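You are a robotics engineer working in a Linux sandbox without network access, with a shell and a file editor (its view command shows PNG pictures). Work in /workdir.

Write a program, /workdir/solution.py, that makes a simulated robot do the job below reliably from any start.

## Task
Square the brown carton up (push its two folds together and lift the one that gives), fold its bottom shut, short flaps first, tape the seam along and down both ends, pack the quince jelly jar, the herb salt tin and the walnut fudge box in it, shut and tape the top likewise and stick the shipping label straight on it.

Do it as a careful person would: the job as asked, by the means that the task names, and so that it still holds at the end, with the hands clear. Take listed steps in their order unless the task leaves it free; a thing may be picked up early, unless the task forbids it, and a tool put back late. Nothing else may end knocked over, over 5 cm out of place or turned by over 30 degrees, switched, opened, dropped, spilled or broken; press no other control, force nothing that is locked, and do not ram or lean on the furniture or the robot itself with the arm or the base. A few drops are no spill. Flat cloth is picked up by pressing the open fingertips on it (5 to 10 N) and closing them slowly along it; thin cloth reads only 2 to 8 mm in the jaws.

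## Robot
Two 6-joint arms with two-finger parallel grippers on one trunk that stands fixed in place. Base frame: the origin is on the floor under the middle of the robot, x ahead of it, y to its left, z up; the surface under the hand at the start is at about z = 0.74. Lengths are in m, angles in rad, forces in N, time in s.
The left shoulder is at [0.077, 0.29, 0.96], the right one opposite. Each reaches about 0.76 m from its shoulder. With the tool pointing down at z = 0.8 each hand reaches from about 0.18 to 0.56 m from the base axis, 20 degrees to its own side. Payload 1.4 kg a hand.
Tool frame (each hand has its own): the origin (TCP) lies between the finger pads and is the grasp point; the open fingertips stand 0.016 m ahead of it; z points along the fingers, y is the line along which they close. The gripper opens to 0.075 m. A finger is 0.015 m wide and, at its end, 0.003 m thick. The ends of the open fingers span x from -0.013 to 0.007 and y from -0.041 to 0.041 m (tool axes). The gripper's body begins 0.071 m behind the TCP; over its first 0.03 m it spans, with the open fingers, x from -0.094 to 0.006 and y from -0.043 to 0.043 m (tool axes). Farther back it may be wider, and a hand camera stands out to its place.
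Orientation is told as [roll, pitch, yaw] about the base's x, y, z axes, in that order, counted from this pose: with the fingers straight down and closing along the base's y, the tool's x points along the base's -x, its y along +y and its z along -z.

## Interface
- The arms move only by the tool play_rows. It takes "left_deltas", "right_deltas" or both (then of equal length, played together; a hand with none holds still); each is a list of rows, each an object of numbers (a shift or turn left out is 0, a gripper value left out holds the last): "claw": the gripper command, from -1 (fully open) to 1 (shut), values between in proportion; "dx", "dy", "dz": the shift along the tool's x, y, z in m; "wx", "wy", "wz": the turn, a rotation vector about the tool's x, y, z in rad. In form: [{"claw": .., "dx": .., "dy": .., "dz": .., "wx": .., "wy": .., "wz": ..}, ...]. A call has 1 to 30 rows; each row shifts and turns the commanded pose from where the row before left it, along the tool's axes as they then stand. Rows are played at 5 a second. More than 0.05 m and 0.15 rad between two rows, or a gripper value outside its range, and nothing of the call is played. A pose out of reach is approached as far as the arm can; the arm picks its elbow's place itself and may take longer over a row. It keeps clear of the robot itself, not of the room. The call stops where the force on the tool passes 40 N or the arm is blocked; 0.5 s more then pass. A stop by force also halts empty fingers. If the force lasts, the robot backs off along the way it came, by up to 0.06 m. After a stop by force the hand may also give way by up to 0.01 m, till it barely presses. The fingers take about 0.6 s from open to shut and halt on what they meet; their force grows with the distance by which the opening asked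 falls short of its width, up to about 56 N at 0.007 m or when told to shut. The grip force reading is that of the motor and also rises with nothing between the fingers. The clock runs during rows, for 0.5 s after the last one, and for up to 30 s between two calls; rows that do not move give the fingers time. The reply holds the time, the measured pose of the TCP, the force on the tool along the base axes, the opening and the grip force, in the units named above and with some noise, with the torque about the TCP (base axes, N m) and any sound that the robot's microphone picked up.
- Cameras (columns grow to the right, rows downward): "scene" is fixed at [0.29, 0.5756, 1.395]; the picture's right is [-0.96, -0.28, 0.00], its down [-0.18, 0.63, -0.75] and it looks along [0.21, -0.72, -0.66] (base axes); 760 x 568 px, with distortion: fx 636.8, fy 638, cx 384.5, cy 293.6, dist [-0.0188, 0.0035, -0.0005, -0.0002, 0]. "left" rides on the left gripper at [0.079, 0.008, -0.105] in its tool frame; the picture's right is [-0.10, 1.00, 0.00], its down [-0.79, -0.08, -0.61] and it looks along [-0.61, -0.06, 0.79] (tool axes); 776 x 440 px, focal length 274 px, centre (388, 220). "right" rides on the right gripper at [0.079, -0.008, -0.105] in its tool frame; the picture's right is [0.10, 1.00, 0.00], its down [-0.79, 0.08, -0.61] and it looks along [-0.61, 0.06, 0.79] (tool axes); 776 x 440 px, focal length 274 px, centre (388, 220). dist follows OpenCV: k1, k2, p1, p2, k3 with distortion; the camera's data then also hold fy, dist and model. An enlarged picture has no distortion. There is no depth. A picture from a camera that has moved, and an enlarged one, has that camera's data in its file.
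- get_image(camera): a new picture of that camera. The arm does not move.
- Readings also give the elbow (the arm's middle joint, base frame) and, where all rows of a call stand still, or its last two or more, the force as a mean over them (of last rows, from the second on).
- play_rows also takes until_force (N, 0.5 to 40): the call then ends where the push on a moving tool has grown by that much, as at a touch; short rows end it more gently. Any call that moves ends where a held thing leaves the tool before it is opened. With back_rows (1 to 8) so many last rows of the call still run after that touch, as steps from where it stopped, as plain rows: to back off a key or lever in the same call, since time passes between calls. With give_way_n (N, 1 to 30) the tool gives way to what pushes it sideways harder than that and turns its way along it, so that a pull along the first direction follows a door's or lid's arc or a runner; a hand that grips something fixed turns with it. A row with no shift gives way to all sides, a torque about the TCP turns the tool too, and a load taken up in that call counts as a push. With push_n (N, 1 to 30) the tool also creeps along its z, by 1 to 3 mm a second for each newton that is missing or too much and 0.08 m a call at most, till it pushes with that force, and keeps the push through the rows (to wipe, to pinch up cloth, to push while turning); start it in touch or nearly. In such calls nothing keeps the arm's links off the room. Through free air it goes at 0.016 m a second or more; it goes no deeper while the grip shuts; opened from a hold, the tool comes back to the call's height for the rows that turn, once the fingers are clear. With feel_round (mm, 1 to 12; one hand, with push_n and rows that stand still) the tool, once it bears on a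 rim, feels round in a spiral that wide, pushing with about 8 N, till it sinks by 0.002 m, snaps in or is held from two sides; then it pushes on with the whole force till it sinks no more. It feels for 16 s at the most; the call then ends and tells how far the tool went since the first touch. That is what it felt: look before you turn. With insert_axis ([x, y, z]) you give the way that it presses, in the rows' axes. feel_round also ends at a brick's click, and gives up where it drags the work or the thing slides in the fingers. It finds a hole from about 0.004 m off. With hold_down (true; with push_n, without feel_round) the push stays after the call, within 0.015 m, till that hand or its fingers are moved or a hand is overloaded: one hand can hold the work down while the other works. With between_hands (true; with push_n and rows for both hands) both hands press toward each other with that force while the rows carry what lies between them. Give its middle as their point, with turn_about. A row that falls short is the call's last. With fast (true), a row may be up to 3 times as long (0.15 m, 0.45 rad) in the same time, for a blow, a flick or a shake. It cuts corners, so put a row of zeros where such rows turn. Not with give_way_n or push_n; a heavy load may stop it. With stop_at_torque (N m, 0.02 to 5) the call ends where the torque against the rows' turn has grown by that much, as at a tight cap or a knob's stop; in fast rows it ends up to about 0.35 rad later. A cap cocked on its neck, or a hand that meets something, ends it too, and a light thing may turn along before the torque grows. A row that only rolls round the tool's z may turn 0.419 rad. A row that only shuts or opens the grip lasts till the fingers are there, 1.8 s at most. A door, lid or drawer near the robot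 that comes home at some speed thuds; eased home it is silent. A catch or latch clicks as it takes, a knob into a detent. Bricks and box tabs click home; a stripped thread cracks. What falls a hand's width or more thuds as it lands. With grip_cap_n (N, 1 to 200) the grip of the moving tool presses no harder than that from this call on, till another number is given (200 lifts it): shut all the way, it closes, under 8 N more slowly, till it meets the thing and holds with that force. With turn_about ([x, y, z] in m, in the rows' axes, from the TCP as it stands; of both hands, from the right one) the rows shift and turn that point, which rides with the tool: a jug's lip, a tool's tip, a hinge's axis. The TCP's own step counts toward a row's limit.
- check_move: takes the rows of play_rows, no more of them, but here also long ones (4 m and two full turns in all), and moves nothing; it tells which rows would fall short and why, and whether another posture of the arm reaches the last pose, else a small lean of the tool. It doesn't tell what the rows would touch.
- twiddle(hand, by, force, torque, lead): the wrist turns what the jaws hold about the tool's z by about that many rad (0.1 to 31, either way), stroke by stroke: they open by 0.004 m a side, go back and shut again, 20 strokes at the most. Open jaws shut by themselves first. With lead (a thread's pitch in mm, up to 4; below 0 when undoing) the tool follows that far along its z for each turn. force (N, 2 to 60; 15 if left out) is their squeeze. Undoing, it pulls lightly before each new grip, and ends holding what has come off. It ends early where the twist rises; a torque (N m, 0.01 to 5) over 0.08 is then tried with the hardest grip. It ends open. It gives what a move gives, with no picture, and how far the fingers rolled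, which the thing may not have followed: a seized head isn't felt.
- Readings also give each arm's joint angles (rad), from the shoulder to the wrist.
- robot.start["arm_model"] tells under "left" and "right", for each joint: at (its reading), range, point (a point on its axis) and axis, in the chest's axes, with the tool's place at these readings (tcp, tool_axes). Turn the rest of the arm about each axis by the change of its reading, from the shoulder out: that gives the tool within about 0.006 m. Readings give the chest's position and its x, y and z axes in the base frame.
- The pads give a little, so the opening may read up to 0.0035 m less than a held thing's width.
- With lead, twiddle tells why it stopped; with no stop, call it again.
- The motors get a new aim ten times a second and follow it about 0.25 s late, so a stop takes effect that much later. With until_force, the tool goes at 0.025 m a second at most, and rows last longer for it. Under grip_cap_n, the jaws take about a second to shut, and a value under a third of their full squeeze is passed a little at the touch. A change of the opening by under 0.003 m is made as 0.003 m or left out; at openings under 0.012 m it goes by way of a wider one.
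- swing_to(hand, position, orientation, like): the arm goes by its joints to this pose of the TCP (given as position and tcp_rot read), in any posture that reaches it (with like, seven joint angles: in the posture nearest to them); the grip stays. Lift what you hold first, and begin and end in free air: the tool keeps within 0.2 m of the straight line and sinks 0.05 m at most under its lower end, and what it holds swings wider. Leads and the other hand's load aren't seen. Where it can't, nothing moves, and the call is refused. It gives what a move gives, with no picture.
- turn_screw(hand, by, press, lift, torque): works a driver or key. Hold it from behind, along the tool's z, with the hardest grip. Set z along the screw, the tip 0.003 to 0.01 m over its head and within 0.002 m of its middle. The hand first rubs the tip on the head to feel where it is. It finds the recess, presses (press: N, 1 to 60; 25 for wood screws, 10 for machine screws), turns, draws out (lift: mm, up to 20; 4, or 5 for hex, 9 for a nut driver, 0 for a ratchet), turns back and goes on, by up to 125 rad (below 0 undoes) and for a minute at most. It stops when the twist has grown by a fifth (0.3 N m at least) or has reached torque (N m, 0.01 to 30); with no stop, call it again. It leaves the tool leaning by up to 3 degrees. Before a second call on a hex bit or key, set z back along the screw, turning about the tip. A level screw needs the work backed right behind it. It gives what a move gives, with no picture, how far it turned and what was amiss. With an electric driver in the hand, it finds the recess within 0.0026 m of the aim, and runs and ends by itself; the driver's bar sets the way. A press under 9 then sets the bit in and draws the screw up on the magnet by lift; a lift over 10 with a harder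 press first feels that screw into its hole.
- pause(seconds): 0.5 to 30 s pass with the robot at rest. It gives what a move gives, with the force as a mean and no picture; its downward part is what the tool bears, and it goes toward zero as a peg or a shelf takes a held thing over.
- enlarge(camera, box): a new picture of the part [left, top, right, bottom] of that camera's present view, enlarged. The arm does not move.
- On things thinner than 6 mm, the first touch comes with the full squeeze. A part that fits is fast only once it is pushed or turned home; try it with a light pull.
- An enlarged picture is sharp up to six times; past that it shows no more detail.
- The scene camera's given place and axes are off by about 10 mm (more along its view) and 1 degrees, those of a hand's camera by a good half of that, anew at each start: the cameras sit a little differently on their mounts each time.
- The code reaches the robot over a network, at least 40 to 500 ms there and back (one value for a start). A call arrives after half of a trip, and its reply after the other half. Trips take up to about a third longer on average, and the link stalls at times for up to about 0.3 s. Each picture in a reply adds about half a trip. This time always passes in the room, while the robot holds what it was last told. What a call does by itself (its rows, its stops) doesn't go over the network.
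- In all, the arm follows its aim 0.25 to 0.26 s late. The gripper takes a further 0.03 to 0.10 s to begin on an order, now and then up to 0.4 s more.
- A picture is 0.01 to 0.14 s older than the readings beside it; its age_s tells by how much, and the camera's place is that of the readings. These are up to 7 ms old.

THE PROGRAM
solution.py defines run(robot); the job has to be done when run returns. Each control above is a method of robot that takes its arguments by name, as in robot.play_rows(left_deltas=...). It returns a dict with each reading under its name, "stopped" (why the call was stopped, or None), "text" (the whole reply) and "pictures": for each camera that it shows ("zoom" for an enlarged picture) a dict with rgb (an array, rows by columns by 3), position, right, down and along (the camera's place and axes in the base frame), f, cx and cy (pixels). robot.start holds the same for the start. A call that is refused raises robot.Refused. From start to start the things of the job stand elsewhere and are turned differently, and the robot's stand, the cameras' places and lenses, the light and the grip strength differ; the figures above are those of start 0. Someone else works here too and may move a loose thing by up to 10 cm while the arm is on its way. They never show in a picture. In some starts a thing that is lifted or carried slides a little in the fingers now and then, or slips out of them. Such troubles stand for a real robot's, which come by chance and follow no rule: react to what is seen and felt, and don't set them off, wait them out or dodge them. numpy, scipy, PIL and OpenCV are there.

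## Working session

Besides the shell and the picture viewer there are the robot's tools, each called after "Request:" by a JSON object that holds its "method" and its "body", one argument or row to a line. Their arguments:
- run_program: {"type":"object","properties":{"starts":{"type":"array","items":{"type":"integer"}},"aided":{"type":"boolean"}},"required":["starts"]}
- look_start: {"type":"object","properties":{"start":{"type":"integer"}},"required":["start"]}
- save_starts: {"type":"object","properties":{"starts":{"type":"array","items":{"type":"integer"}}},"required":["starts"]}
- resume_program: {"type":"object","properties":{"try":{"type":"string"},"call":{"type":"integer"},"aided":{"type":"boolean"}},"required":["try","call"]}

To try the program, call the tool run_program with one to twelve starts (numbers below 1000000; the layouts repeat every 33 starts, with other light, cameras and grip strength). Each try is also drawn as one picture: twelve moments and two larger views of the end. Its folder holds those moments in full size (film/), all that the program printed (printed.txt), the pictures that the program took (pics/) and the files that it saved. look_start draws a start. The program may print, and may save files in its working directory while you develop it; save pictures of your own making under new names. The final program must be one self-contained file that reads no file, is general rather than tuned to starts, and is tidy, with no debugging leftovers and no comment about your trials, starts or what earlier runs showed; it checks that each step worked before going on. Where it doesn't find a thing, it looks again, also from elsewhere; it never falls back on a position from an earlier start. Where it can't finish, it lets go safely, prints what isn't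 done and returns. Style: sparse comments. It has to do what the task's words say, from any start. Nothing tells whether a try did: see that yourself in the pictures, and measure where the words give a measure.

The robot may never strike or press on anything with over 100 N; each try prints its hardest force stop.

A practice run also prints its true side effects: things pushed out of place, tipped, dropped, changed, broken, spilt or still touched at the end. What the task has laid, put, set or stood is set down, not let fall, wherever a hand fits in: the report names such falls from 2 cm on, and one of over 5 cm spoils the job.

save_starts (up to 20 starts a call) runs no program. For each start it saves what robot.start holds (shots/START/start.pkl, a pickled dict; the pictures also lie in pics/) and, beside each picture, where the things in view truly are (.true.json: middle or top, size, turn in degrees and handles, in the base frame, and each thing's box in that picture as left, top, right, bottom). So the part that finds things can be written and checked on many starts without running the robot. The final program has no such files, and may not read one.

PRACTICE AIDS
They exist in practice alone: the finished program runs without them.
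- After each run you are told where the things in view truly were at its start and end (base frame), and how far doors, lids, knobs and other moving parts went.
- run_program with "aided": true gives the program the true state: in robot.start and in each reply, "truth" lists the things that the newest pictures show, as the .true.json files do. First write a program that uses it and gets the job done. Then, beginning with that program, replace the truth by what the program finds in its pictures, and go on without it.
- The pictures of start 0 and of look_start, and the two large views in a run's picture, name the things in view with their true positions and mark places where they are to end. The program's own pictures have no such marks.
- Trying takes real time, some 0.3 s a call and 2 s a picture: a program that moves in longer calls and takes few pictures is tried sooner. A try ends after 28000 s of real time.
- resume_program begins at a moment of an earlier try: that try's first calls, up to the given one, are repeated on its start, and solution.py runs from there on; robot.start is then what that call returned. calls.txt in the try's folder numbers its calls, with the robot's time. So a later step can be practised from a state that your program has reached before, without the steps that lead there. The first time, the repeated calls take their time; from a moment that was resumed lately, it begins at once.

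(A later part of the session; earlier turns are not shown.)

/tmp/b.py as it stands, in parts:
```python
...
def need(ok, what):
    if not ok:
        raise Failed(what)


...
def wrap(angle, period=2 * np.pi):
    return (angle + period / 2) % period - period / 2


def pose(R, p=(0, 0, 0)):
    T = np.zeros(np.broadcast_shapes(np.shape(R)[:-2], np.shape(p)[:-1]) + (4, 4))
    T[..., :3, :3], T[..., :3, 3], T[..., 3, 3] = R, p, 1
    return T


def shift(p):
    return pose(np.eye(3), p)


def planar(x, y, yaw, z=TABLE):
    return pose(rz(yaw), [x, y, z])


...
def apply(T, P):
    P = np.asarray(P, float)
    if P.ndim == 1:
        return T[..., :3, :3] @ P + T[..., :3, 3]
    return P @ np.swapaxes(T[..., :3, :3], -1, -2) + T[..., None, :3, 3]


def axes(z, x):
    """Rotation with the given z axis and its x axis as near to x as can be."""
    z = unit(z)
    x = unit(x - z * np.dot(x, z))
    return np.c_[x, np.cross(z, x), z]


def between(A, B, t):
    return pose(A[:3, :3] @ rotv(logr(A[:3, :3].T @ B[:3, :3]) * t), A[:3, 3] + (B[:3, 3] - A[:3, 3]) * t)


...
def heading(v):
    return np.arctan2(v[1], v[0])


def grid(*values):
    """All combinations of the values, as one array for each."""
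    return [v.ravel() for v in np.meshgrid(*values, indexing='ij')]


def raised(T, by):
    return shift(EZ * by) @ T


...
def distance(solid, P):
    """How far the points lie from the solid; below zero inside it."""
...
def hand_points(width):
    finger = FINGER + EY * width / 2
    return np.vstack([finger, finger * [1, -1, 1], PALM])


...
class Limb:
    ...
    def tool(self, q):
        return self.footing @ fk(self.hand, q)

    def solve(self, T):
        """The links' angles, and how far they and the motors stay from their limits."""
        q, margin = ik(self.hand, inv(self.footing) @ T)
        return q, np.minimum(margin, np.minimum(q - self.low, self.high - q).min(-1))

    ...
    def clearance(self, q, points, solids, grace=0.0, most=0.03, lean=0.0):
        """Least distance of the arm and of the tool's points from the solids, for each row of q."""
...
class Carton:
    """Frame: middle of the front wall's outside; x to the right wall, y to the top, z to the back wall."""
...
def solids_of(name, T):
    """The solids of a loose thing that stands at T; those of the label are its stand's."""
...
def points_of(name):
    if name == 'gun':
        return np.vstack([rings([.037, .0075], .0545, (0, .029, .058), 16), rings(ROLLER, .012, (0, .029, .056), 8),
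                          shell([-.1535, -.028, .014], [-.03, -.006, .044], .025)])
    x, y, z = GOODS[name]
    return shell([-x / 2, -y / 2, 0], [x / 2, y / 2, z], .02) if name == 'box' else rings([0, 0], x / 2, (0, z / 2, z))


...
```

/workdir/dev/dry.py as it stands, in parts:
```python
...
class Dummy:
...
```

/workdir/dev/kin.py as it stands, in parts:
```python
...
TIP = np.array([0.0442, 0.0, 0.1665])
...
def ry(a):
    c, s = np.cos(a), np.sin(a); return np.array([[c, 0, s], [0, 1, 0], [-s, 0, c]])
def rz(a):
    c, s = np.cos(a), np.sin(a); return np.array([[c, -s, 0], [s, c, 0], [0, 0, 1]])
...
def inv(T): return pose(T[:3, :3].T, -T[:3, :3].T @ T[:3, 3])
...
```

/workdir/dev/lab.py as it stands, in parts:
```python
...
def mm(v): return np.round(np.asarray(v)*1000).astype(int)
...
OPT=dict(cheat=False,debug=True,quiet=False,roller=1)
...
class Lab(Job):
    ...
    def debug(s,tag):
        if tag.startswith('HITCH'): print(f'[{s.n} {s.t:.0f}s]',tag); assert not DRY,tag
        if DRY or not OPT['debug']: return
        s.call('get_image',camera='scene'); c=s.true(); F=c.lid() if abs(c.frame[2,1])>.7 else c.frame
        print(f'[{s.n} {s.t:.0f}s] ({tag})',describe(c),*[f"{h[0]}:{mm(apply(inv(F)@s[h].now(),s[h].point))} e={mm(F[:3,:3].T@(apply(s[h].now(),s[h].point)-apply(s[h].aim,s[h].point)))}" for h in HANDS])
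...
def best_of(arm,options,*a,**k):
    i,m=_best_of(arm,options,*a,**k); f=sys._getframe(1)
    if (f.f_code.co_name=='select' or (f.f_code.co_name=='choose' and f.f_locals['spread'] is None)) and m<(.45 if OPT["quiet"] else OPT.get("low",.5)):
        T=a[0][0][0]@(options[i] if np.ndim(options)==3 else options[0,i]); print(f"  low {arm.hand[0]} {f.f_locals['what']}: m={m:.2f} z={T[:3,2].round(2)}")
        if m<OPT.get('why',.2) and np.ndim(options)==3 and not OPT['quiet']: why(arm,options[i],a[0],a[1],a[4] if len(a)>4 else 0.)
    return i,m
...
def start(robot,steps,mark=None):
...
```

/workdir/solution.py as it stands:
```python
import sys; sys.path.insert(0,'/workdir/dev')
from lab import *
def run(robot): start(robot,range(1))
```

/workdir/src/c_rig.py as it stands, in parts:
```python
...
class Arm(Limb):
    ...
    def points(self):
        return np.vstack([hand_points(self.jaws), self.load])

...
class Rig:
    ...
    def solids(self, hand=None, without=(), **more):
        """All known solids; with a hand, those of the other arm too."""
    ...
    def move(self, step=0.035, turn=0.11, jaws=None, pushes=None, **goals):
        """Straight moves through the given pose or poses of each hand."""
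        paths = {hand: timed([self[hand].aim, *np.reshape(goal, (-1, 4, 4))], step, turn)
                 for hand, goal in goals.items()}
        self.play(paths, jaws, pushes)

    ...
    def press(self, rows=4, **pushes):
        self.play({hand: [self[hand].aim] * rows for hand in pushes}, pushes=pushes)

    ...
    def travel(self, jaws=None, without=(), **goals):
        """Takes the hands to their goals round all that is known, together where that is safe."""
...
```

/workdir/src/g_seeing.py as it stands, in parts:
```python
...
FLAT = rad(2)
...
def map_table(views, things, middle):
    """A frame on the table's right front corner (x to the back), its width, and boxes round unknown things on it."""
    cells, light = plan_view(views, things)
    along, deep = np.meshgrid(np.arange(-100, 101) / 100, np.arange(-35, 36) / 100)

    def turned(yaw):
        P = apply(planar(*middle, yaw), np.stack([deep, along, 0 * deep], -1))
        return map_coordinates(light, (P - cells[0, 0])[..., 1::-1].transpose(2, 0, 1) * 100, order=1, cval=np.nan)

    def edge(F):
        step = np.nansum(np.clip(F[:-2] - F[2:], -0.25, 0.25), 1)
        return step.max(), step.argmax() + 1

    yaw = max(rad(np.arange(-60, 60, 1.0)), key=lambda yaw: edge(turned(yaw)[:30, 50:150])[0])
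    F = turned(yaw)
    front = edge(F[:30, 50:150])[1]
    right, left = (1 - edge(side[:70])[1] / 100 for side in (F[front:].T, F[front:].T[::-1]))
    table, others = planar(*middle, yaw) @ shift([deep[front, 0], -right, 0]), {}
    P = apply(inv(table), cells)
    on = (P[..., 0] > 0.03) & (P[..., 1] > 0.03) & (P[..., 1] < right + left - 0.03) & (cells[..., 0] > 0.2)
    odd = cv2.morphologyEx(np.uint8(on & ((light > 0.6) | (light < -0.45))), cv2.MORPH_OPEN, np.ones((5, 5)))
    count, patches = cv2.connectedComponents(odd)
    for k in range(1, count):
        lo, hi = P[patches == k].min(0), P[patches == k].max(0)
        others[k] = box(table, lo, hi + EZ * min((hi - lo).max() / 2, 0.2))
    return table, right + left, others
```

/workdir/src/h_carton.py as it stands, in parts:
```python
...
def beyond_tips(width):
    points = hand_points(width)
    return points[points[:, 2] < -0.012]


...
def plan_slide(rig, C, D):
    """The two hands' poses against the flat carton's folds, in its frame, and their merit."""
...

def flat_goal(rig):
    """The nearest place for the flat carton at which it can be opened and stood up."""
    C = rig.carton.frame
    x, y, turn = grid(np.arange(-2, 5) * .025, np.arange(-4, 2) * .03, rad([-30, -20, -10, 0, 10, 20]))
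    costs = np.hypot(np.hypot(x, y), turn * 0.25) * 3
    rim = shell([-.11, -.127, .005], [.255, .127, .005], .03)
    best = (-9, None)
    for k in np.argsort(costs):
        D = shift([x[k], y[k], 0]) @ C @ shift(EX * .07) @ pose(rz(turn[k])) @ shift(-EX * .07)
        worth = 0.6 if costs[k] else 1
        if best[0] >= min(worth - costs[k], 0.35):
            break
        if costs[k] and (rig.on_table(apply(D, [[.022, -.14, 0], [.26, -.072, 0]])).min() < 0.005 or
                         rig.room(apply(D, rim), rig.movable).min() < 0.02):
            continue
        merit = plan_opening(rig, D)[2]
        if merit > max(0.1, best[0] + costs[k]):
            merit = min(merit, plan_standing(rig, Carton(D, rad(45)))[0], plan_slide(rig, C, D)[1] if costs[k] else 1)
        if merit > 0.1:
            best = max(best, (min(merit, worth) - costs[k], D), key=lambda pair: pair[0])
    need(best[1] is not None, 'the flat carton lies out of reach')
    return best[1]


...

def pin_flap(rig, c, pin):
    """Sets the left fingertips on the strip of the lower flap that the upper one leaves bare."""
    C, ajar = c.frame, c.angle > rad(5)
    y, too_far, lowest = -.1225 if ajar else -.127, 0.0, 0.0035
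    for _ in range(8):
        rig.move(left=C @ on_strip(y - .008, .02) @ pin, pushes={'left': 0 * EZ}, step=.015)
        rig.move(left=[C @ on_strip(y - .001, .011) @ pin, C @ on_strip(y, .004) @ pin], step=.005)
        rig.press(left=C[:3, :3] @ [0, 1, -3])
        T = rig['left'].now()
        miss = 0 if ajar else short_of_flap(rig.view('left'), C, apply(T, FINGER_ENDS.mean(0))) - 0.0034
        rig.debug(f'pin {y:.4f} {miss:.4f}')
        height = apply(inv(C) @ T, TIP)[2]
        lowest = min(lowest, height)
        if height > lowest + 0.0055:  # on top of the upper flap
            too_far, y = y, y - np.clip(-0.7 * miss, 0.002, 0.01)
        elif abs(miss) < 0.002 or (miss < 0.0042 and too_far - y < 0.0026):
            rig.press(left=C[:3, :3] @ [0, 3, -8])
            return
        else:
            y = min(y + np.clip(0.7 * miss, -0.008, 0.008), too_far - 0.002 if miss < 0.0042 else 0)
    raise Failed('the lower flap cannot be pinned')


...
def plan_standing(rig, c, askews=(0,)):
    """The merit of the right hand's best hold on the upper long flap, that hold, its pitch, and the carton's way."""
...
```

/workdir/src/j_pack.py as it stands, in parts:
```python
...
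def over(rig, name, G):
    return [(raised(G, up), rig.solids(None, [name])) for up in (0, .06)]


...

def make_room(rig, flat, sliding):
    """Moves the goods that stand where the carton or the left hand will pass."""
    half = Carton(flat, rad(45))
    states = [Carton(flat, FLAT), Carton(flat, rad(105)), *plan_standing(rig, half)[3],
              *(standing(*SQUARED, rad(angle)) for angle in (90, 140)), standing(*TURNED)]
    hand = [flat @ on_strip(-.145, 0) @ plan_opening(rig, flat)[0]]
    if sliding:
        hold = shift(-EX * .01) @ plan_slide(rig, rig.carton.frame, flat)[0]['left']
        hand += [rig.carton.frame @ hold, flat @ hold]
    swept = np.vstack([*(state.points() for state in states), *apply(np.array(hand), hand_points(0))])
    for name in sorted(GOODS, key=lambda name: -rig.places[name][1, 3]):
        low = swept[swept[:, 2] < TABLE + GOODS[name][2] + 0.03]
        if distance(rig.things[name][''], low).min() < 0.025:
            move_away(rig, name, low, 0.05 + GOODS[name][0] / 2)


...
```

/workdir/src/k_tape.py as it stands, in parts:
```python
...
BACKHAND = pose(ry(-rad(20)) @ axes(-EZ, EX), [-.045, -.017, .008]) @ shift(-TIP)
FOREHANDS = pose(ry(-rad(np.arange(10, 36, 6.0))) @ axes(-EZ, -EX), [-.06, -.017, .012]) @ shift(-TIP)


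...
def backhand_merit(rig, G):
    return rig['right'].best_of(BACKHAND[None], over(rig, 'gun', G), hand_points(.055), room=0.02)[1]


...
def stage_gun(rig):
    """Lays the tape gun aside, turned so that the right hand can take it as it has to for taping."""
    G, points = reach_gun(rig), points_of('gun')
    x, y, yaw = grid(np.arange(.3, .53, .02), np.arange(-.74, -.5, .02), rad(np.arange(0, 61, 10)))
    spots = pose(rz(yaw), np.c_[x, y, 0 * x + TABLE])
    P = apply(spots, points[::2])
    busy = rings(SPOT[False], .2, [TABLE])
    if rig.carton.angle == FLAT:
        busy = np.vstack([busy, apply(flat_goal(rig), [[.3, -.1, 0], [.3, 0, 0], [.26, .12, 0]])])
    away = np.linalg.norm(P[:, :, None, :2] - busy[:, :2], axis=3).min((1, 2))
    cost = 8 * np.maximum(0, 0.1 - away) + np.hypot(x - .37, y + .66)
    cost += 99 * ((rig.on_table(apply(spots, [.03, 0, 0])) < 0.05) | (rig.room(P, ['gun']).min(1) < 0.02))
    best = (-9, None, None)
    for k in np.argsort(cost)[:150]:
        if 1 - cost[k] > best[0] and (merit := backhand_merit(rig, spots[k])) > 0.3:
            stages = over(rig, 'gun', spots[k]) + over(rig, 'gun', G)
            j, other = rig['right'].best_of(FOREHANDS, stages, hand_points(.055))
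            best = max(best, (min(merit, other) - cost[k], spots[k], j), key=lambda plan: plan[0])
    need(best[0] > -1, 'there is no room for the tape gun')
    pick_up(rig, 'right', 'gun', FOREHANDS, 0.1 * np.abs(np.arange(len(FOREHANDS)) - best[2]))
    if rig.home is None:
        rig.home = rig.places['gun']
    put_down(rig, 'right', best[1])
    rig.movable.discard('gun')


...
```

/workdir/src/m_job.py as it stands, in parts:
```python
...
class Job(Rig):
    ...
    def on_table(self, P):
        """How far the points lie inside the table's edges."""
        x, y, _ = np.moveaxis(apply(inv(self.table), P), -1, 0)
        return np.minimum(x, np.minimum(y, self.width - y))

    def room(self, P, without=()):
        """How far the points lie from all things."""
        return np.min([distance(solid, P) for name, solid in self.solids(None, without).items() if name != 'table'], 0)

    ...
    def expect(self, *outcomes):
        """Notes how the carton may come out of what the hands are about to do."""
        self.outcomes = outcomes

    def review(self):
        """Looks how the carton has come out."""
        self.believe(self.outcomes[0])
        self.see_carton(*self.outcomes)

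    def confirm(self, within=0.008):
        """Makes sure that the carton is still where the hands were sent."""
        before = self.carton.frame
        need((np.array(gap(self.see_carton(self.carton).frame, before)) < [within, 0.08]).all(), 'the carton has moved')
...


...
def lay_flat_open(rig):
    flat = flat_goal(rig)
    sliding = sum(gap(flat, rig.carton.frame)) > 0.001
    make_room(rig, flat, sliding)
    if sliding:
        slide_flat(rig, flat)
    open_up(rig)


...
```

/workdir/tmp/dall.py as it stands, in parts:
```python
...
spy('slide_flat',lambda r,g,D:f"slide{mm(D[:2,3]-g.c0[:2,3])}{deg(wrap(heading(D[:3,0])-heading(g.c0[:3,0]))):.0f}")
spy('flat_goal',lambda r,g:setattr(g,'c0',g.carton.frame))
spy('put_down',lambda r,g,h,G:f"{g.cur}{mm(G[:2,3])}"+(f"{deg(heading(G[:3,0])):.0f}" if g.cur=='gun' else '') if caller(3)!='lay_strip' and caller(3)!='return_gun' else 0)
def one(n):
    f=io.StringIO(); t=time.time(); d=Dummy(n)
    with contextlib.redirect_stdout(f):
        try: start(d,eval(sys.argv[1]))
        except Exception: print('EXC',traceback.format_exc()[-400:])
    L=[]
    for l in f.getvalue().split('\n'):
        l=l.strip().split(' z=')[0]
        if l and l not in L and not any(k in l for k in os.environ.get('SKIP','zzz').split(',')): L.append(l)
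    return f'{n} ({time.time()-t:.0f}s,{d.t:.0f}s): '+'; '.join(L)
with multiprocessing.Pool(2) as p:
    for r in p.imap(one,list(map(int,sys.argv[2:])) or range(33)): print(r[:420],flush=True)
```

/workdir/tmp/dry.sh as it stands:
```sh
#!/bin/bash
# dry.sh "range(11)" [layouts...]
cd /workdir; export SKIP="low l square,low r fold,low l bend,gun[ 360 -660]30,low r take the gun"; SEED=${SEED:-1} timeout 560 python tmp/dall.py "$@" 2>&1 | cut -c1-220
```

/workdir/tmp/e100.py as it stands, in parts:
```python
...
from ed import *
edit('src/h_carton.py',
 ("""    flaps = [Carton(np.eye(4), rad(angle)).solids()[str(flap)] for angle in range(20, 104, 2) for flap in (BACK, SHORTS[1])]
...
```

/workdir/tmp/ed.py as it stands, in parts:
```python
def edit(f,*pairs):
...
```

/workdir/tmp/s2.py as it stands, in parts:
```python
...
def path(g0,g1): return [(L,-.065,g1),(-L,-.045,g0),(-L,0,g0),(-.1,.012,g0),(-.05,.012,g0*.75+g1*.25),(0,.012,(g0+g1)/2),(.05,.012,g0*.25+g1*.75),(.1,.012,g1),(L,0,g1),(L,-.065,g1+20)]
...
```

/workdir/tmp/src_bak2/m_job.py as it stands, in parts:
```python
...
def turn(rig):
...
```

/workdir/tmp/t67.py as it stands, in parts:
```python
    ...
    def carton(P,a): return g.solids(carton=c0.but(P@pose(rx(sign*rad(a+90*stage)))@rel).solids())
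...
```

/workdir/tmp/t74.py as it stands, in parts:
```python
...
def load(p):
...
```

```bash
cd /workdir; tmp/dry.sh "range(11)" 354; sed -n 150,296p src/b_arm.py
```

```text
354 (2s,0s): off [ 1 -2] [ 3 -1]; [0 0s] HITCH there is no room for the tape gun; EXC ^^^^^^^^^; File "/workdir/src/m_job.py", line 172, in persist; rig.debug('HITCH ' + reason); ~~~~~~~~~^^^^^^^^^^^^^^^^^^^; File "/work
        self.low, self.high = LOW + np.maximum(offsets, 0), HIGH + np.minimum(offsets, 0)

    def tool(self, q):
        return self.footing @ fk(self.hand, q)

    def solve(self, T):
        """The links' angles, and how far they and the motors stay from their limits."""
        q, margin = ik(self.hand, inv(self.footing) @ T)
        return q, np.minimum(margin, np.minimum(q - self.low, self.high - q).min(-1))

    def angles(self, T):
        return self.solve(T)[0]

    def within_reach(self, T, margin=0.12):
        """The pose, with the tool tipped away from the shoulder as far as the wrist needs it."""
        across = unit(np.cross(T[:3, 3] - base_of(self.hand), EZ))
        tipped = pose(rotv(rad(np.arange(0, 60, 2.0))[:, None] * across) @ T[:3, :3], T[:3, 3])
        return tipped[np.argmax(np.minimum(self.solve(tipped)[1], margin))]

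    def solids(self, T, width, push=0 * EZ):
        """The arm with its tool at T, as it stands and as it is told to."""
        q = self.angles(T)
        return {**arm_solids(self.hand, q, width, self.footing),
                **told(arm_solids(self.hand, leaning(self.hand, q, push) - self.offsets, width))}

    def clearance(self, q, points, solids, grace=0.0, most=0.03, lean=0.0):
        """Least distance of the arm and of the tool's points from the solids, for each row of q."""
        def away(q, footing, names, most):
            T, joints, elbow = chain(self.hand, q)
            links = [a + (b - a) * t for a, b, span in zip(joints, joints[1:], LINK_POINTS) for t in span]
            T, links, least = footing @ T, apply(footing, np.stack([*elbow, *links], 1)), np.full(len(q), most)
            middle = apply(T, points.mean(0))
            for name in names:
                if name != f'told {self.hand} base':
                    least = np.minimum(least, distance(solids[name], links).min(1) - .042)
                near = np.flatnonzero(distance(solids[name], middle) < radius + least)
                if len(near):
                    gaps = distance(solids[name], apply(T[near], points)) + grace
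                    least[near] = np.minimum(least[near], gaps.min(1))
            return least

        radius = np.linalg.norm(points - points.mean(0), axis=1).max()
        guarded = {name for name in solids if name.startswith('told')}
        refused = away(q + lean - self.offsets, np.eye(4), guarded, most)
        return np.minimum(away(q, self.footing, solids.keys() - guarded, most), (refused + .006) * most / (most + .006))

    def best_of(self, options, stages, points, cost=0.0, room=0.012, grace=0.0):
        """The best way to hold the tool, and its merit (1 at best).

        stages: (frame, solids[, push]); the tool stands at frame @ option in each.
        """
        q, margin = self.solve(np.array([stage[0] for stage in stages])[:, None] @ options)
        lean = np.zeros(q.shape)
        for k, stage in enumerate(stages):
            if len(stage) > 2:
                lean[k] = leaning(self.hand, q[k], stage[2]) - q[k]
                margin[k] = np.minimum(margin[k], self.solve(self.tool(q[k] + lean[k]))[1] + 0.15)
        reach = np.minimum(margin.min(0) / 0.3, 1)
        reach[np.abs(np.diff(q, axis=0)).max((0, 2), initial=0) > 2.5] = -1
        cost = np.broadcast_to(cost, reach.shape)
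        order = np.argsort(cost - reach)
        best = (-np.inf, 0, -9.0)
        for part in np.array_split(order, 1 + len(order) // 24):
            merit = reach[part].copy()
            for k, (_, solids, *_) in enumerate(stages):
                alive = np.flatnonzero((merit - cost[part] > best[0]) & (merit > 0))
                if len(alive):
                    free = self.clearance(q[k, part[alive]], points, solids, grace, room, lean[k, part[alive]])
                    merit[alive] = np.minimum(merit[alive], free / room)
            k = np.argmax(merit - cost[part])
            if merit[k] - cost[part[k]] > best[0]:
                best = (merit[k] - cost[part[k]], part[k], merit[k])
        return best[1], best[2]

    def select(self, what, options, stages, points, cost=0.0, room=0.012):
        k, merit = self.best_of(options, stages, points, cost, room)
        need(merit > 0.1, f'the {self.hand} hand finds no way to {what}')
        return k

    def choose(self, what, stages, cost):
        """The best way to touch the origins of the stages' frames with the shut fingertips."""
        points, options = hand_points(0), ORIENTATIONS
        grace = np.maximum(0, 0.02 - 0.4 * np.linalg.norm(points - TIP, axis=1))
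        for spread in (0.1, 0.04, None):
            options = options[cost(options) < 1]
            holds = pose(options, -options @ TIP)
            k, merit = self.best_of(holds, stages, points, cost(options), 0.02, grace)
            if spread:
                options = options[k] @ rotv(np.r_[np.zeros((1, 3)), WOBBLES * spread])
        need(merit > 0.1, f'the {self.hand} hand finds no way to {what}')
        return holds[k]


def route(arm, start, goal, points, solids, room=0.022):
    """Joint angles that lead from start to goal clear of the solids, or None."""
    ends = np.array([start, goal])
    tight = np.minimum(room, arm.clearance(ends, points, solids) - 0.002)

    def free(a, b):
        q = a + (b - a) * np.linspace(0, 1, 2 + int(np.abs((b - a) * [2, 2, 2, 1, 1, .5]).max() / .05))[1:, None]
        away = np.abs(q[:, None] - ends).max(-1)
        wanted = np.minimum(room, (tight + 0.04 * np.maximum(away - 0.1, 0)).min(1))
        return (arm.clearance(q, points, solids) >= wanted).all() and arm.tool(q)[:, 0, 3].min() > 0.17

    if free(start, goal):
        return [start, goal]
    random = np.random.default_rng(1)
    trees = [[start], [goal]]
    parents = [[None], [None]]

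    def grow(side, target, steps):
        k = int(np.argmin(np.linalg.norm(np.array(trees[side]) - target, axis=1)))
        for _ in range(steps):
            d = target - trees[side][k]
            step = trees[side][k] + d * min(1, 0.3 / max(np.linalg.norm(d), 1e-9))
            if not free(trees[side][k], step):
                break
            trees[side].append(step)
            parents[side].append(k)
            k = len(trees[side]) - 1
            if np.allclose(step, target):
                return k, True
        return k, False

    for turn in range(1500):
        side = turn % 2
        middle = start + (goal - start) * random.random() + [0, -.2, -.1, 0, 0, 0]
        target = np.clip(middle + random.normal(size=6) * min(.7, .25 + turn / 300), arm.low + .12, arm.high - .12)
        target[2] = max(target[2], BEND + 0.35)
        k = grow(side, target, 2)[0]
        j, met = grow(1 - side, trees[side][k], 20)
        if met:
            halves = []
            for tree, parent, i in zip(trees, parents, (j, k) if side else (k, j)):
                halves.append([])
                while i is not None:
                    halves[-1].append(tree[i])
                    i = parent[i]
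            path = halves[0][::-1] + halves[1][1:]
            for _ in range(2):
                short, i = [start], 0
                while i < len(path) - 1:
                    i = next((j for j in range(len(path) - 1, i + 1, -1) if free(path[i], path[j])), i + 1)
                    short.append(path[i])
                path = [a + (b - a) * t for a, b in zip(short, short[1:]) for t in (0, .3, .7)] + [goal]
            return short
    return None
```

```bash
cd /workdir; cat > tmp/t84.py <<'EOF'
import sys,os; os.environ['DRY']='1'; sys.path.insert(0,'/workdir/dev')
from dry import Dummy
from lab import *
OPT['quiet']=True
g=start(Dummy(354),[0]); g.things.pop('carton'); 
print('   ',*[f'{y:6.2f}' for y in np.arange(-.85,-.39,.05)])
for x in np.arange(.5,.04,-.05):
    row=[]
    for y in np.arange(-.85,-.39,.05):
        ok=[]
        for yaw in range(-60,61,10):
            G=planar(x,y,rad(yaw)); G[2,3]=TABLE
            if backhand_merit(g,G)>.4 and g['right'].best_of(FOREHANDS,over(g,'gun',G),hand_points(.055))[1]>.4 and g.room(apply(G,points_of('gun')),['gun']).min()>.02: ok.append(yaw)
        row.append(f'{min(ok)},{max(ok)}' if ok else '.')
    print(f'{x:.2f}',*[f'{r:>7}' for r in row])
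G=pickle.load(open('dev/layouts.pkl','rb'))[321]['gun']; g.things.pop('gun')
for d in ((0,0,0),(0,-.03,0),(0,-.03,15),(-.02,-.03,20),(.02,-.03,20),(0,-.04,25),(.03,0,20),(.03,-.02,20)):
    H=shift([*d[:2],0])@G@pose(rz(rad(d[2]))); print(d,g['right'].best_of(FOREHANDS,over(g,'gun',H),hand_points(.055)))
print(G.round(3)); print(points_of('gun').min(0),points_of('gun').max(0))
EOF
python tmp/t84.py; sed -n 12,75p src/j_pack.py; sed -n 98,108p src/k_tape.py
```

```text
     -0.85  -0.80  -0.75  -0.70  -0.65  -0.60  -0.55  -0.50  -0.45  -0.40
0.50       .       .       .       .       .       .       .       .       .       .
0.45       .       .       .       .       .       .       .       .       .       .
0.40       .       .       .       .       .       .       .       .       .       .
0.35       .       .       .       .       .       .       .       .       .       .
0.30       .       .       .       .       .       .       .       .       .       .
0.25       .       .       .       .       .       .       .       .       .       .
0.20 -20,-20 -20,-10  -20,10       .       .       .   30,40   10,40    0,30       .
0.15 -20,-20 -20,-10  -20,10  -20,10 -20,-10  -30,30  -30,30  -20,30       .       .
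0.10 -30,-30 -30,-10  -30,10  -30,20  -30,20  -40,20  -40,20  -20,20       .       .
0.05 -30,-30 -30,-20   -40,0  -40,10  -40,10  -50,10  -50,10   -20,0       .       .
(0, 0, 0) (np.int64(0), np.float64(-0.9392855248730736))
(0, -0.03, 0) (np.int64(0), np.float64(-0.9392855248730781))
(0, -0.03, 15) (np.int64(4), np.float64(-0.07451502279306392))
(-0.02, -0.03, 20) (np.int64(4), np.float64(-0.3031796719948865))
(0.02, -0.03, 20) (np.int64(0), np.float64(-1.552556726298712))
(0, -0.04, 25) (np.int64(4), np.float64(-0.00541458989262722))
(0.03, 0, 20) (np.int64(0), np.float64(-0.9949032914491247))
(0.03, -0.02, 20) (np.int64(0), np.float64(-0.9949032914491202))
[[ 0.643  0.766  0.     0.295]
 [-0.766  0.643  0.    -0.373]
 [ 0.     0.     1.     0.74 ]
 [ 0.     0.     0.     1.   ]]
[-0.153 -0.062  0.   ] [0.153 0.062 0.058]
def over(rig, name, G):
    return [(raised(G, up), rig.solids(None, [name])) for up in (0, .06)]


def note_hold(arm, name, H):
    weight, centre = GRIPS[name][3:]
    arm.carry(apply(inv(H), points_of(name)), weight, apply(inv(H), centre), (name, H))


def take(rig, hand, name, holds, cost=0.0):
    """Grips a thing with the best of the holds. Returns the hold as it came out, with the thing amid the jaws."""
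    arm, (width, jaws, squeeze, *_) = rig[hand], GRIPS[name]
    for _ in range(5):
        before = rig.places[name]
        roll = np.abs(arm.angles(before @ holds)[:, 5]) * 0.05
        H = holds[arm.select(f'take the {name}', holds, over(rig, name, before), hand_points(jaws), cost + roll)]
        rig.travel(**{hand: raised(before @ H, 0.065)}, jaws={hand: jaws})
        G = rig.see(name, hand)
        need(lies(G) == lies(before), f'the {name} has tipped over')
        if (np.array(gap(G, before)) > [0.02, 0.2]).any():
            continue
        rig.move(**{hand: [raised(G @ H, 0.045), G @ H]}, step=0.02)
        if arm.now()[2, 3] < arm.aim[2, 3] + 0.011:
            rig.settle(hand)
            rig.grip(hand, 0, grip_cap_n=squeeze)
        if abs(arm.width - width) < 0.006:
            off = inv(G @ H) @ arm.now()
            note_hold(arm, name, H @ pose(ry(logr(off[:3, :3])[1]), off[:3, 3] * [1, 0, 1]))
            del rig.things[name]
            return arm.held[1]
        let_go(rig, hand, jaws)
        rig.move(**{hand: raised(G @ H, 0.065)})
    raise Failed(f'the {name} could not be gripped')


def lift_up(rig, hand):
    name, H = rig[hand].held
    rig.move(**{hand: raised(rig.places[name] @ H, 0.03)}, step=0.02)
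    return H


def pick_up(rig, hand, name, holds, cost=0.0):
    take(rig, hand, name, holds, cost)
    return lift_up(rig, hand)


def let_go(rig, hand, width):
    rig[hand].carry()
    rig[hand].point = TIP
    rig.grip(hand, width, 4, grip_cap_n=200)


def put_down(rig, hand, G):
    name, H = rig[hand].held
    rig.travel(**{hand: raised(G @ H, 0.03)})
    rig.move(**{hand: raised(G @ H, 0.004)}, step=0.012)
    rig[hand].carry()
    rig.note(name, G)
    rig.move(**{hand: raised(G @ H, -0.001)}, step=0.005)
    let_go(rig, hand, GRIPS[name][1])
    rig.move(**{hand: raised(G @ H, 0.065)})
    rig.see(name, hand)


def return_gun(rig):
    clear_home(rig)
    reach_gun(rig)
    stages = over(rig, 'gun', rig.home)
    merits = [rig['right'].best_of(H[None], stages, hand_points(.055))[1] for H in FOREHANDS]
    pick_up(rig, 'right', 'gun', FOREHANDS, -np.array(merits))
    put_down(rig, 'right', rig.home)


def gun_sweep(rig, lid, H, legs, margin=0.0):
    """The right arm and the gun as solids at each leg, as they stand and, with a margin, as they are told to."""
```

```bash
cd /workdir; cat > tmp/t85.py <<'EOF'
import sys,os; os.environ['DRY']='1'; sys.path.insert(0,'/workdir/dev')
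from dry import Dummy
from lab import *
OPT['quiet']=True
g=start(Dummy(321),[0]); G=g.places['gun']; g.things['others']={}
for hand in HANDS:
  for name,yax in (('fore',-EX),('back',EX)):
    for x in (-.06,-.045,-.03):
        row=[]
        for p in range(-50,51,10):
            H=pose(ry(-rad(p))@axes(-EZ,yax),[x,-.017,.014])@shift(-TIP)
            own=min(distance(s,apply(G@H,beyond_tips(.055)[beyond_tips(.055)[:,2]<-.04])).min() for s in solids_of('gun',G).values())
            row.append(f"{g[hand].best_of(H[None],over(g,'gun',G),hand_points(.055))[1]:.1f}/{own*1000:.0f}")
        if max(float(r.split('/')[0]) for r in row)>0: print(hand,name,x,*row)
print(g['right'].solve(G@FOREHANDS)[1].round(2))
print({k:(mm(inv(v[0])[:3,3]),mm(v[1]),v[2]) for k,v in solids_of('gun',np.eye(4)).items()})
print({k:(mm(inv(v[0])[:3,3]),mm(v[1]),v[2]) for k,v in g.solids('right').items() if 'arm' not in k and 'carton' not in k and 'left' not in k})
EOF
python tmp/t85.py | sed 's/array//g'; ls runs/109_start24; tail -n +29 tmp/synth1.txt | sed 's/box\[[-0-9 ]*\]; //g; s/jar\[[-0-9 ]*\]; //g; s/tin\[[-0-9 ]*\]//g; s/off [^;]*; //' | cut -c1-200
```

```text
right fore -0.06 -1.3/-28 0.4/-26 0.3/-28 0.3/-14 0.2/1 0.2/15 -0.9/24 -2.0/29 -2.8/25 -1.7/21 -0.1/17
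right fore -0.045 -1.3/-28 0.4/-26 1.0/-28 1.0/-14 1.0/1 1.0/15 -0.1/22 -1.2/27 -2.1/25 -1.7/21 -0.1/17
right fore -0.03 -1.3/-28 0.4/-26 1.0/-27 1.0/-14 1.0/1 1.0/15 0.7/19 -0.4/22 -1.3/25 -1.0/21 -0.1/17
[0.37 0.29 0.21 0.14 0.07]
{'roll': (([37,  8, 29]), ([ 0,  0, 29]), 0.0545), 'roller': (([142, -50,  28]), ([ 0,  0, 28]), 0.012), 'blade': (([112, -34,  28]), ([23, 12, 28]), 0.0), 'handle': (([-92, -17,  29]), ([62, 11, 15]), 0.0)}
{'table': (([700,   0, 670]), ([ 500, 1000,   70]), 0.0), 'slab': (([-68,   0, 848]), ([231, 390,  48]), 0.0), 'told slab': (([-68,   0, 848]), ([231, 390,  48]), 0.0), 'told right base': (([  60, -300,  950]), ([ 0,  0, 60]), 0.065), 'box ': (([565, 179, 758]), ([55, 25, 18]), 0.0), 'jar ': (([582,  57, 778]), ([ 0,  0, 38]), 0.027), 'tin ': (([668, 151, 770]), ([ 0,  0, 30]), 0.026), 'gun roll': (([ 325, -397,  769]), ([ 0,  0, 29]), 0.0545), 'gun roller': (([ 347, -514,  768]), ([ 0,  0, 28]), 0.012), 'gun blade': (([ 342, -481,  768]), ([23, 12, 28]), 0.0), 'gun handle': (([ 223, -314,  769]), ([62, 11, 15]), 0.0), 'sheet ': (([677, -25, 812]), ([60, 42, 16]), 0.0), 'label post': (([691, -56, 777]), ([37, 24, 37]), 0.0), 'label plate': (([686, -45, 811]), ([44, 21,  3]), 0.0), 'label foot': (([690, -53, 748]), ([53, 45,  8]), 0.0)}
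calls.txt
film
film.png
joints.pkl
log.txt
mark_s0.pkl
pics
printed.txt
solution.py
128 (33s,796s): gun[ 380 -660]20; slide[ 25 -30]0; ; CLOSE sweep 278 {'l:sheet ': 2}
129 (31s,784s): gun[ 380 -700]0; slide[12  1]-10; ; CLOSE sweep 278 {'l:sheet ': 2}
130 (28s,747s): gun[ 360 -640]30; 
131 (28s,750s): gun[ 360 -640]10; ; CLOSE sweep 278 {'l:sheet ': 2}
132 (27s,777s): gun[ 500 -660]20; low r turn the carton over: m=0.45; 
133 (27s,756s): gun[ 360 -680]0; slide[25  0]0; CLOSE sweep 278 {'l:sheet ': 2}
```

```bash
cd /workdir; cat > tmp/t86.py <<'EOF'
import sys,os,json; os.environ['DRY']='1'; sys.path.insert(0,'/workdir/dev')
from lab import *
d=pickle.load(open('runs/109_start24/mark_s0.pkl','rb')); T=d['table']
j=json.load(open('shots/24/pics/000_scene.json')); im=cv2.imread('shots/24/pics/000_scene.png')
C=pose(np.c_[j['right'],j['down'],j['along']],j['position']); print(np.shape(d['scene_fix']))
for C,col in ((C,(0,0,255)),(C@d['scene_fix'],(0,255,0))):
    def px(P):
        Q=apply(inv(C),P); return np.int32(Q[:,:2]/Q[:,2:]*j.get('f',j.get('fx'))+[j['cx'],j['cy']])
    cv2.polylines(im,[px(apply(T,np.array([[.65,0,0],[0,0,0],[0,1.1,0]])))],False,col,1)
    cv2.polylines(im,[px(apply(T,np.array([[.459,.164,0],[.459,.864,0],[.65,.864,0],[.65,.164,0]])))],True,col,1)
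    cv2.polylines(im,[cv2.convexHull(px(d['carton'].points()))],True,col,1)
cv2.imwrite('tmp/m.png',im)
EOF
python tmp/t86.py; grep -n "scene_fix" src/*.py | cut -c1-170
```

```text
(4, 4)
src/c_rig.py:114:        self.scene, self.scene_fix = robot.start['pictures']['scene'], np.eye(4)
src/c_rig.py:147:                Y = apply(inv(self.scene_fix @ camera_pose(self.scene)), around)
src/c_rig.py:153:            T = self.scene_fix @ camera_pose(data)
src/m_job.py:25:        self.scene_fix = align_scene(scenes, parts, self.carton.middle())
```

View /workdir/tmp/m.png

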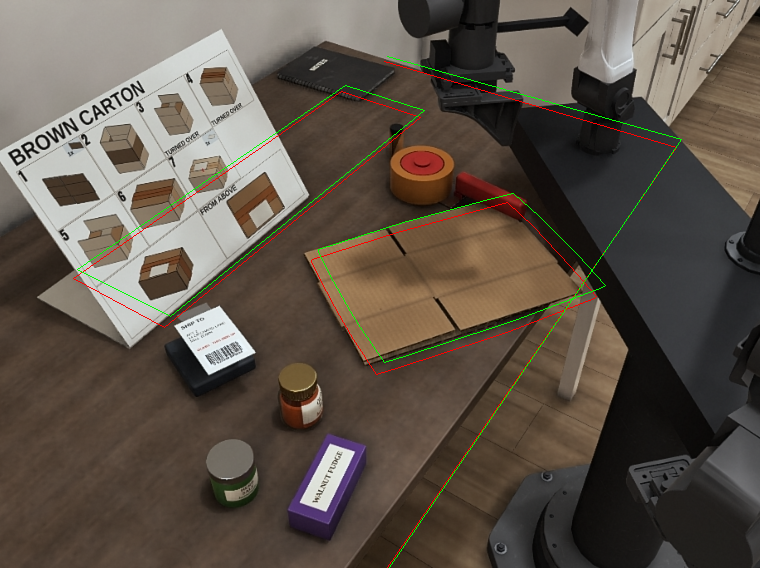

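```bash
cd /workdir; grep -n "^def between" -A8 src/a_geom.py; grep -n "^def gap" -A4 src/a_geom.py; grep -n "^def variants" -A10 src/*.py | cut -d- -f3- ; grep -n "def move" -A22 src/c_rig.py | cut -d- -f2-; grep -n "^TIP\|^DOWN\|^FLAT\|^SPARE\|^FINGER_ENDS" src/*.py | cut -c1-200; sed -n 169,190p src/j_pack.py; cat tmp/ed.py
```

```text
101:def between(A, B, t):
102-    return pose(A[:3, :3] @ rotv(logr(A[:3, :3].T @ B[:3, :3]) * t), A[:3, 3] + (B[:3, 3] - A[:3, 3]) * t)
103-
104-
105-def gap(A, B):
106-    return np.linalg.norm(A[:3, 3] - B[:3, 3]), np.linalg.norm(logr(A[:3, :3].T @ B[:3, :3]))
107-
108-
109-def nudge(T, v):
105:def gap(A, B):
106-    return np.linalg.norm(A[:3, 3] - B[:3, 3]), np.linalg.norm(logr(A[:3, :3].T @ B[:3, :3]))
107-
108-
109-def nudge(T, v):
src/b_arm.py:130:def variants(R, *turns, weight=0.3):
    """R turned about each of the given axes by up to so many degrees either way, and a cost for each."""
    options = np.reshape(R, (-1, 3, 3))
    cost = np.zeros(len(options))
    for axis, most in turns:
        angles = rad(np.linspace(-most, most, 1 + 2 * min(7, round(most / 6))))
        options = (rotv(angles[:, None] * unit(axis))[:, None] @ options).reshape(-1, 3, 3)
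        cost = np.hypot(weight * angles[:, None] * (45 / most) ** 0.5, cost).ravel()
    return options, cost


231:    def move(self, step=0.035, turn=0.11, jaws=None, pushes=None, **goals):
        """Straight moves through the given pose or poses of each hand."""
        paths = {hand: timed([self[hand].aim, *np.reshape(goal, (-1, 4, 4))], step, turn)
                 for hand, goal in goals.items()}
        self.play(paths, jaws, pushes)

    def together(self, goals, step=0.015, turn=0.09, jaws=None, pushes=None):
        """Like move, with the fingertips of both hands passing their poses at the same times."""
        ways = {hand: [T @ shift(TIP) for T in (self[hand].aim, *np.reshape(goal, (-1, 4, 4)))]
                for hand, goal in goals.items()}
        lengths = np.max([[max(d / step, a / turn) for d, a in map(gap, way, way[1:])] for way in ways.values()], 0)
        ends = np.r_[0, np.cumsum(lengths + 1e-6)]
        clock = [T[0, 3] for T in timed([np.eye(4), shift(EX * ends[-1])], 1, 1)]
        places = np.minimum(np.interp(clock, ends, np.arange(len(ends))), len(lengths) - 1e-9)
        self.play({hand: [between(way[int(t)], way[int(t) + 1], t % 1) @ shift(-TIP) for t in places]
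                   for hand, way in ways.items()}, jaws, pushes)

    def press(self, rows=4, **pushes):
        self.play({hand: [self[hand].aim] * rows for hand in pushes}, pushes=pushes)

    def grip(self, hand, width, rows=1, **options):
        self.play({hand: [self[hand].aim] * rows}, {hand: width}, **options)

src/b_arm.py:8:DOWN = np.diag([-1.0, 1.0, -1.0])
src/b_arm.py:9:TIP = np.array([0.003, 0.0, 0.016])
src/f_survey.py:45:FINGER_ENDS = np.array([[.007, -.0386, .016], [.007, .0386, .016]])
src/g_seeing.py:6:FLAT = rad(2)
src/j_pack.py:9:SPARE = np.c_[tuple(grid(np.arange(.27, .55, .02), np.arange(0, .42, .02)))]
def stow(rig, name):
    """The right hand sets a good down in the carton, leaning so that the hand stays clear of the walls."""
    (x, y), lean, pitch, along = STOWAGE[name]
    holds = holds_on(name, [pitch], along)[0]

    def in_reach(G):
        return rig['right'].best_of(holds, over(rig, name, G), hand_points(OPEN))[1] > 0.6

    if (np.abs(apply(inv(rig.carton.lid()), rig.places[name][:3, 3])[:2]) < [LONG / 2, SHORT / 2]).all():
        print(f'The {name} has slipped into the carton and is left as it lies.')
        del rig.places[name], rig.things[name]
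        return
    if lies(rig.places[name]) or not in_reach(rig.places[name]):
        unblock(rig, name)
        spots = np.c_[tuple(grid(np.arange(.29, .48, .02), np.arange(-.06, .11, .02)))]
        move_good(rig, name, spots, np.linalg.norm(spots - [.32, -.02], axis=1), in_reach)
    rig.travel(left=REST['left'])
    pick_up(rig, 'right', name, holds)
    lid = rig.see_carton(rig.carton).lid()
    floor = planar(*lid[:2, 3], heading(lid[:3, 0]), TABLE + FLOOR)
    edge = -np.sign(y) * GOODS[name][1] / 2 * EY

def edit(f,*pairs):
    s=open(f).read()
    for a,b in pairs:
        assert s.count(a)==1,(f,a,s.count(a))
        s=s.replace(a,b)
    open(f,'w').write(s)
def cut(f,a,b,new):
    """replace from the start of a up to the start of b (b=None: end)"""
    s=open(f).read(); assert s.count(a)==1,(f,a,s.count(a)); i=s.index(a); j=len(s) if b is None else s.index(b,i+1)
    open(f,'w').write(s[:i]+new+s[j:])
```

```bash
cd /workdir; cat > tmp/e110.py <<'EOF'
import sys; sys.path.insert(0,'tmp')
from ed import *
edit('src/h_carton.py',
('''def flat_goal(rig):
    """The nearest place for the flat carton at which it can be opened and stood up."""
    C = rig.carton.frame
''','''def end_on(C):
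    """The turn that a flat carton needs if its folds do not lie to the robot's left and right, else 0."""
    askew = wrap(heading(C[:3, 0]) + np.pi / 2)
    return (np.clip(askew, -0.25, 0.25) - askew) * (abs(askew) > 0.65)


def flat_goal(rig):
    """The nearest place for the flat carton at which it can be opened and stood up."""
    C = rig.carton.frame
    about = end_on(C)
'''),
('''        D = shift([x[k], y[k], 0]) @ C @ shift(EX * .07) @ pose(rz(turn[k])) @ shift(-EX * .07)
        worth = 0.6 if costs[k] else 1
''','''        D = shift([x[k], y[k], 0]) @ C @ shift(EX * .07) @ pose(rz(about + turn[k])) @ shift(-EX * .07)
        moved = costs[k] or about
        worth = 0.6 if moved else 1
'''),
('''        if costs[k] and (rig.on_table(apply(D, [[.022, -.14, 0], [.26, -.072, 0]])).min() < 0.005 or
                         rig.room(apply(D, rim), rig.movable).min() < 0.02):
''','''        if moved and (rig.on_table(apply(D, [[.022, -.14, 0], [.26, -.072, 0]])).min() < 0.005 or
                      rig.room(apply(D, rim), rig.movable).min() < 0.02):
'''),
('''            merit = min(merit, plan_standing(rig, Carton(D, rad(45)))[0], plan_slide(rig, C, D)[1] if costs[k] else 1)
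''','''            merit = min(merit, plan_standing(rig, Carton(D, rad(45)))[0],
                        plan_slide(rig, C, D)[1] if moved and not about else 1)
'''),
('''def pin_flap(rig, c, pin):''','''def twist_flat(rig, D):
    """Open fingertips, pressed on the flat carton, turn it toward the frame D and draw it along."""
    C = rig.carton.frame
    D = between(C, D, min(1, 1.3 / gap(C, D)[1]))
    x, roll, lean = grid((.04, .07, .1), rad(np.arange(0, 360, 15)), rad([-30, -15, 0, 15, 30]))
    holds = pose(rz(roll) @ ry(lean) @ DOWN, np.c_[x, 0 * x, 0 * x + 2 * CARD]) @ shift(-TIP)
    stages = [(T, rig.solids(without=['carton']), -EZ * 8 * down) for T, down in ((raised(C, .04), 0), (C, 1), (D, 1))]
    plans = {hand: rig[hand].best_of(holds, stages, hand_points(OPEN), abs(lean) * .3 + abs(x - .07)) for hand in HANDS}
    hand = max(plans, key=lambda hand: plans[hand][1])
    need(plans[hand][1] > 0.1, 'the flat carton cannot be turned')
    H = holds[plans[hand][0]]
    rig.travel(**{**REST, hand: raised(C @ H, 0.04)}, jaws={hand: OPEN})
    C = rig.confirm(0.015).frame
    rig.expect(*(Carton(between(C, D, part), FLAT) for part in (1, .7, .35, 0)))
    rig.move(**{hand: C @ H}, step=0.01)
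    rig.press(**{hand: -EZ * 8})
    rig.debug('pressed')
    rig.move(**{hand: D @ H}, step=0.005, turn=0.05, pushes={hand: -EZ * 8})
    rig.debug('twisted')
    rig.press(**{hand: 0 * EZ})
    rig.move(**{hand: raised(D @ H, 0.04)})
    rig.travel(**REST)
    rig.review()


def pin_flap(rig, c, pin):'''))
edit('src/m_job.py',
('''    flat = flat_goal(rig)
    sliding = sum(gap(flat, rig.carton.frame)) > 0.001
    make_room(rig, flat, sliding)
''','''    C, flat = rig.carton.frame, flat_goal(rig)
    if end_on(C):
        make_room(rig, flat, False, [Carton(between(C, flat, part), FLAT) for part in (.33, .67)])
        twist_flat(rig, flat)
        return
    sliding = sum(gap(flat, C)) > 0.001
    make_room(rig, flat, sliding)
'''))
edit('src/j_pack.py',
('def make_room(rig, flat, sliding):','def make_room(rig, flat, sliding, passing=()):'),
('''    states = [Carton(flat, FLAT), Carton(flat, rad(105)),''','''    states = [*passing, Carton(flat, FLAT), Carton(flat, rad(105)),'''))
edit('src/g_seeing.py',
('''    on = (P[..., 0] > 0.03) & (P[..., 1] > 0.03) & (P[..., 1] < right + left - 0.03) & (cells[..., 0] > 0.2)
''','''    on = ((P[..., :2] > 0.03) & (P[..., :2] < [0.65, right + left - 0.03])).all(-1) & (cells[..., 0] > 0.2)
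'''))
edit('src/k_tape.py',
('''FOREHANDS = pose(ry(-rad(np.arange(10, 36, 6.0))) @ axes(-EZ, -EX), [-.06, -.017, .012]) @ shift(-TIP)
''','''FOREHANDS = np.array([pose(ry(-rad(lean)) @ axes(-EZ, -EX), [x, -.017, up]) @ shift(-TIP) for lean, x, up in
                      [(0, -.043, .015), (5, -.043, .015), *((lean, -.06, .012) for lean in range(10, 36, 6))]])
FOREHAND_COSTS = 0.4 * (np.arange(len(FOREHANDS)) < 2)
'''),
('''grid(np.arange(.3, .53, .02), np.arange(-.74, -.5, .02), rad(np.arange(0, 61, 10)))''',
 '''grid(np.arange(.12, .53, .02), np.arange(-.74, -.5, .02), rad(np.arange(-20, 61, 10)))'''),
('''    cost = 8 * np.maximum(0, 0.1 - away) + np.hypot(x - .37, y + .66)
''','''    deep = apply(inv(rig.table), P)[..., 0].max(1)  # the back of the table may hold things that do not show
    cost = 8 * np.maximum(0, 0.1 - away) + 3 * np.maximum(0, deep - 0.45) + np.hypot(x - .37, y + .66)
'''),
('''            j, other = rig['right'].best_of(FOREHANDS, stages, hand_points(.055))
''','''            j, other = rig['right'].best_of(FOREHANDS, stages, hand_points(.055), FOREHAND_COSTS)
'''),
('''FOREHANDS, -np.array(merits))''','''FOREHANDS, FOREHAND_COSTS - merits)'''))
EOF
python tmp/e110.py; python - <<'EOF'
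import sys,os; os.environ['DRY']='1'; sys.path.insert(0,'/workdir/dev')
from lab import *
Ls=pickle.load(open('/workdir/dev/layouts.pkl','rb')); T,w,o=Ls[321]['table']
o={1:box(T,[.459,.36,0],[.65,.95,.2])}
for k in (321,354): Ls[k]['table']=(T,w,o)
pickle.dump(Ls,open('/workdir/dev/layouts.pkl','wb'))
EOF
sed -i "s/^spy('flat_goal'/spy('twist_flat',lambda r,g,D:f\"twist to{mm(apply(D,EX*.07)[:2])}{deg(heading(D[:3,0])):.0f}\")\nspy('flat_goal'/; s/print(r\[:420\]/print(r[:900]/; s/format_exc()\[-400:\]/format_exc()[-120:]/" tmp/dall.py; sed -i 's/cut -c1-220/cut -c1-${W:-220}/' tmp/dry.sh; W=900 tmp/dry.sh "range(11)" 321
```

```text
321 (39s,208s): off [ 3 -1] [-4  1]; gun[ 180 -600]30; twist to[ 401 -138]-114; [90 208s] HITCH no free way for the right hand; EXC                                                            ^^^^^^^; AssertionError: HITCH no free way for the right hand
```

```bash
cd /workdir; cat > tmp/t87.py <<'EOF'
import sys,os; os.environ['DRY']='1'; os.environ.setdefault('SEED','1'); sys.path.insert(0,'/workdir/dev')
from dry import Dummy
from lab import *
import lab,traceback
OPT['quiet']=True
o=lab.route
def r(arm,start,goal,points,solids,room=.022):
    p=o(arm,start,goal,points,solids,room)
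    if p is None:
        print('NO ROUTE',arm.hand,[f.name for f in traceback.extract_stack()[-7:-1]])
        for q in (start,goal): print(mm(arm.tool(q)[:3,3]),{k:round(float(d)*1000) for k,v in solids.items() if (d:=arm.clearance(q[None],points,{k:v})[0])<.02})
    return p
lab.route=r
try: start(Dummy(int(sys.argv[1])),eval(sys.argv[2]))
except Exception as e: print(repr(e), [f'{f.name}:{f.lineno}' for f in traceback.extract_tb((e.__context__ or e).__traceback__)][-6:])
EOF
python tmp/t87.py 321 "range(11)" | cut -c1-300
```

```text
off [ 3 -1] [-4  1]
  low l square the carton: m=0.26 z=[ 0.38 -0.67 -0.64]
  low l bend a long flap: m=0.32 z=[ 0.67 -0.67 -0.31]
NO ROUTE right ['persist', 'prepared', 'tape', 'take', 'travel', 'path_to']
[ 239 -260 1089] {}
[ 142 -641  827] {}
[90 208s] HITCH no free way for the right hand
AssertionError('HITCH no free way for the right hand') ['prepared:225', 'tape:218', 'take:28', 'travel:274', 'path_to:260', 'need:24']
```

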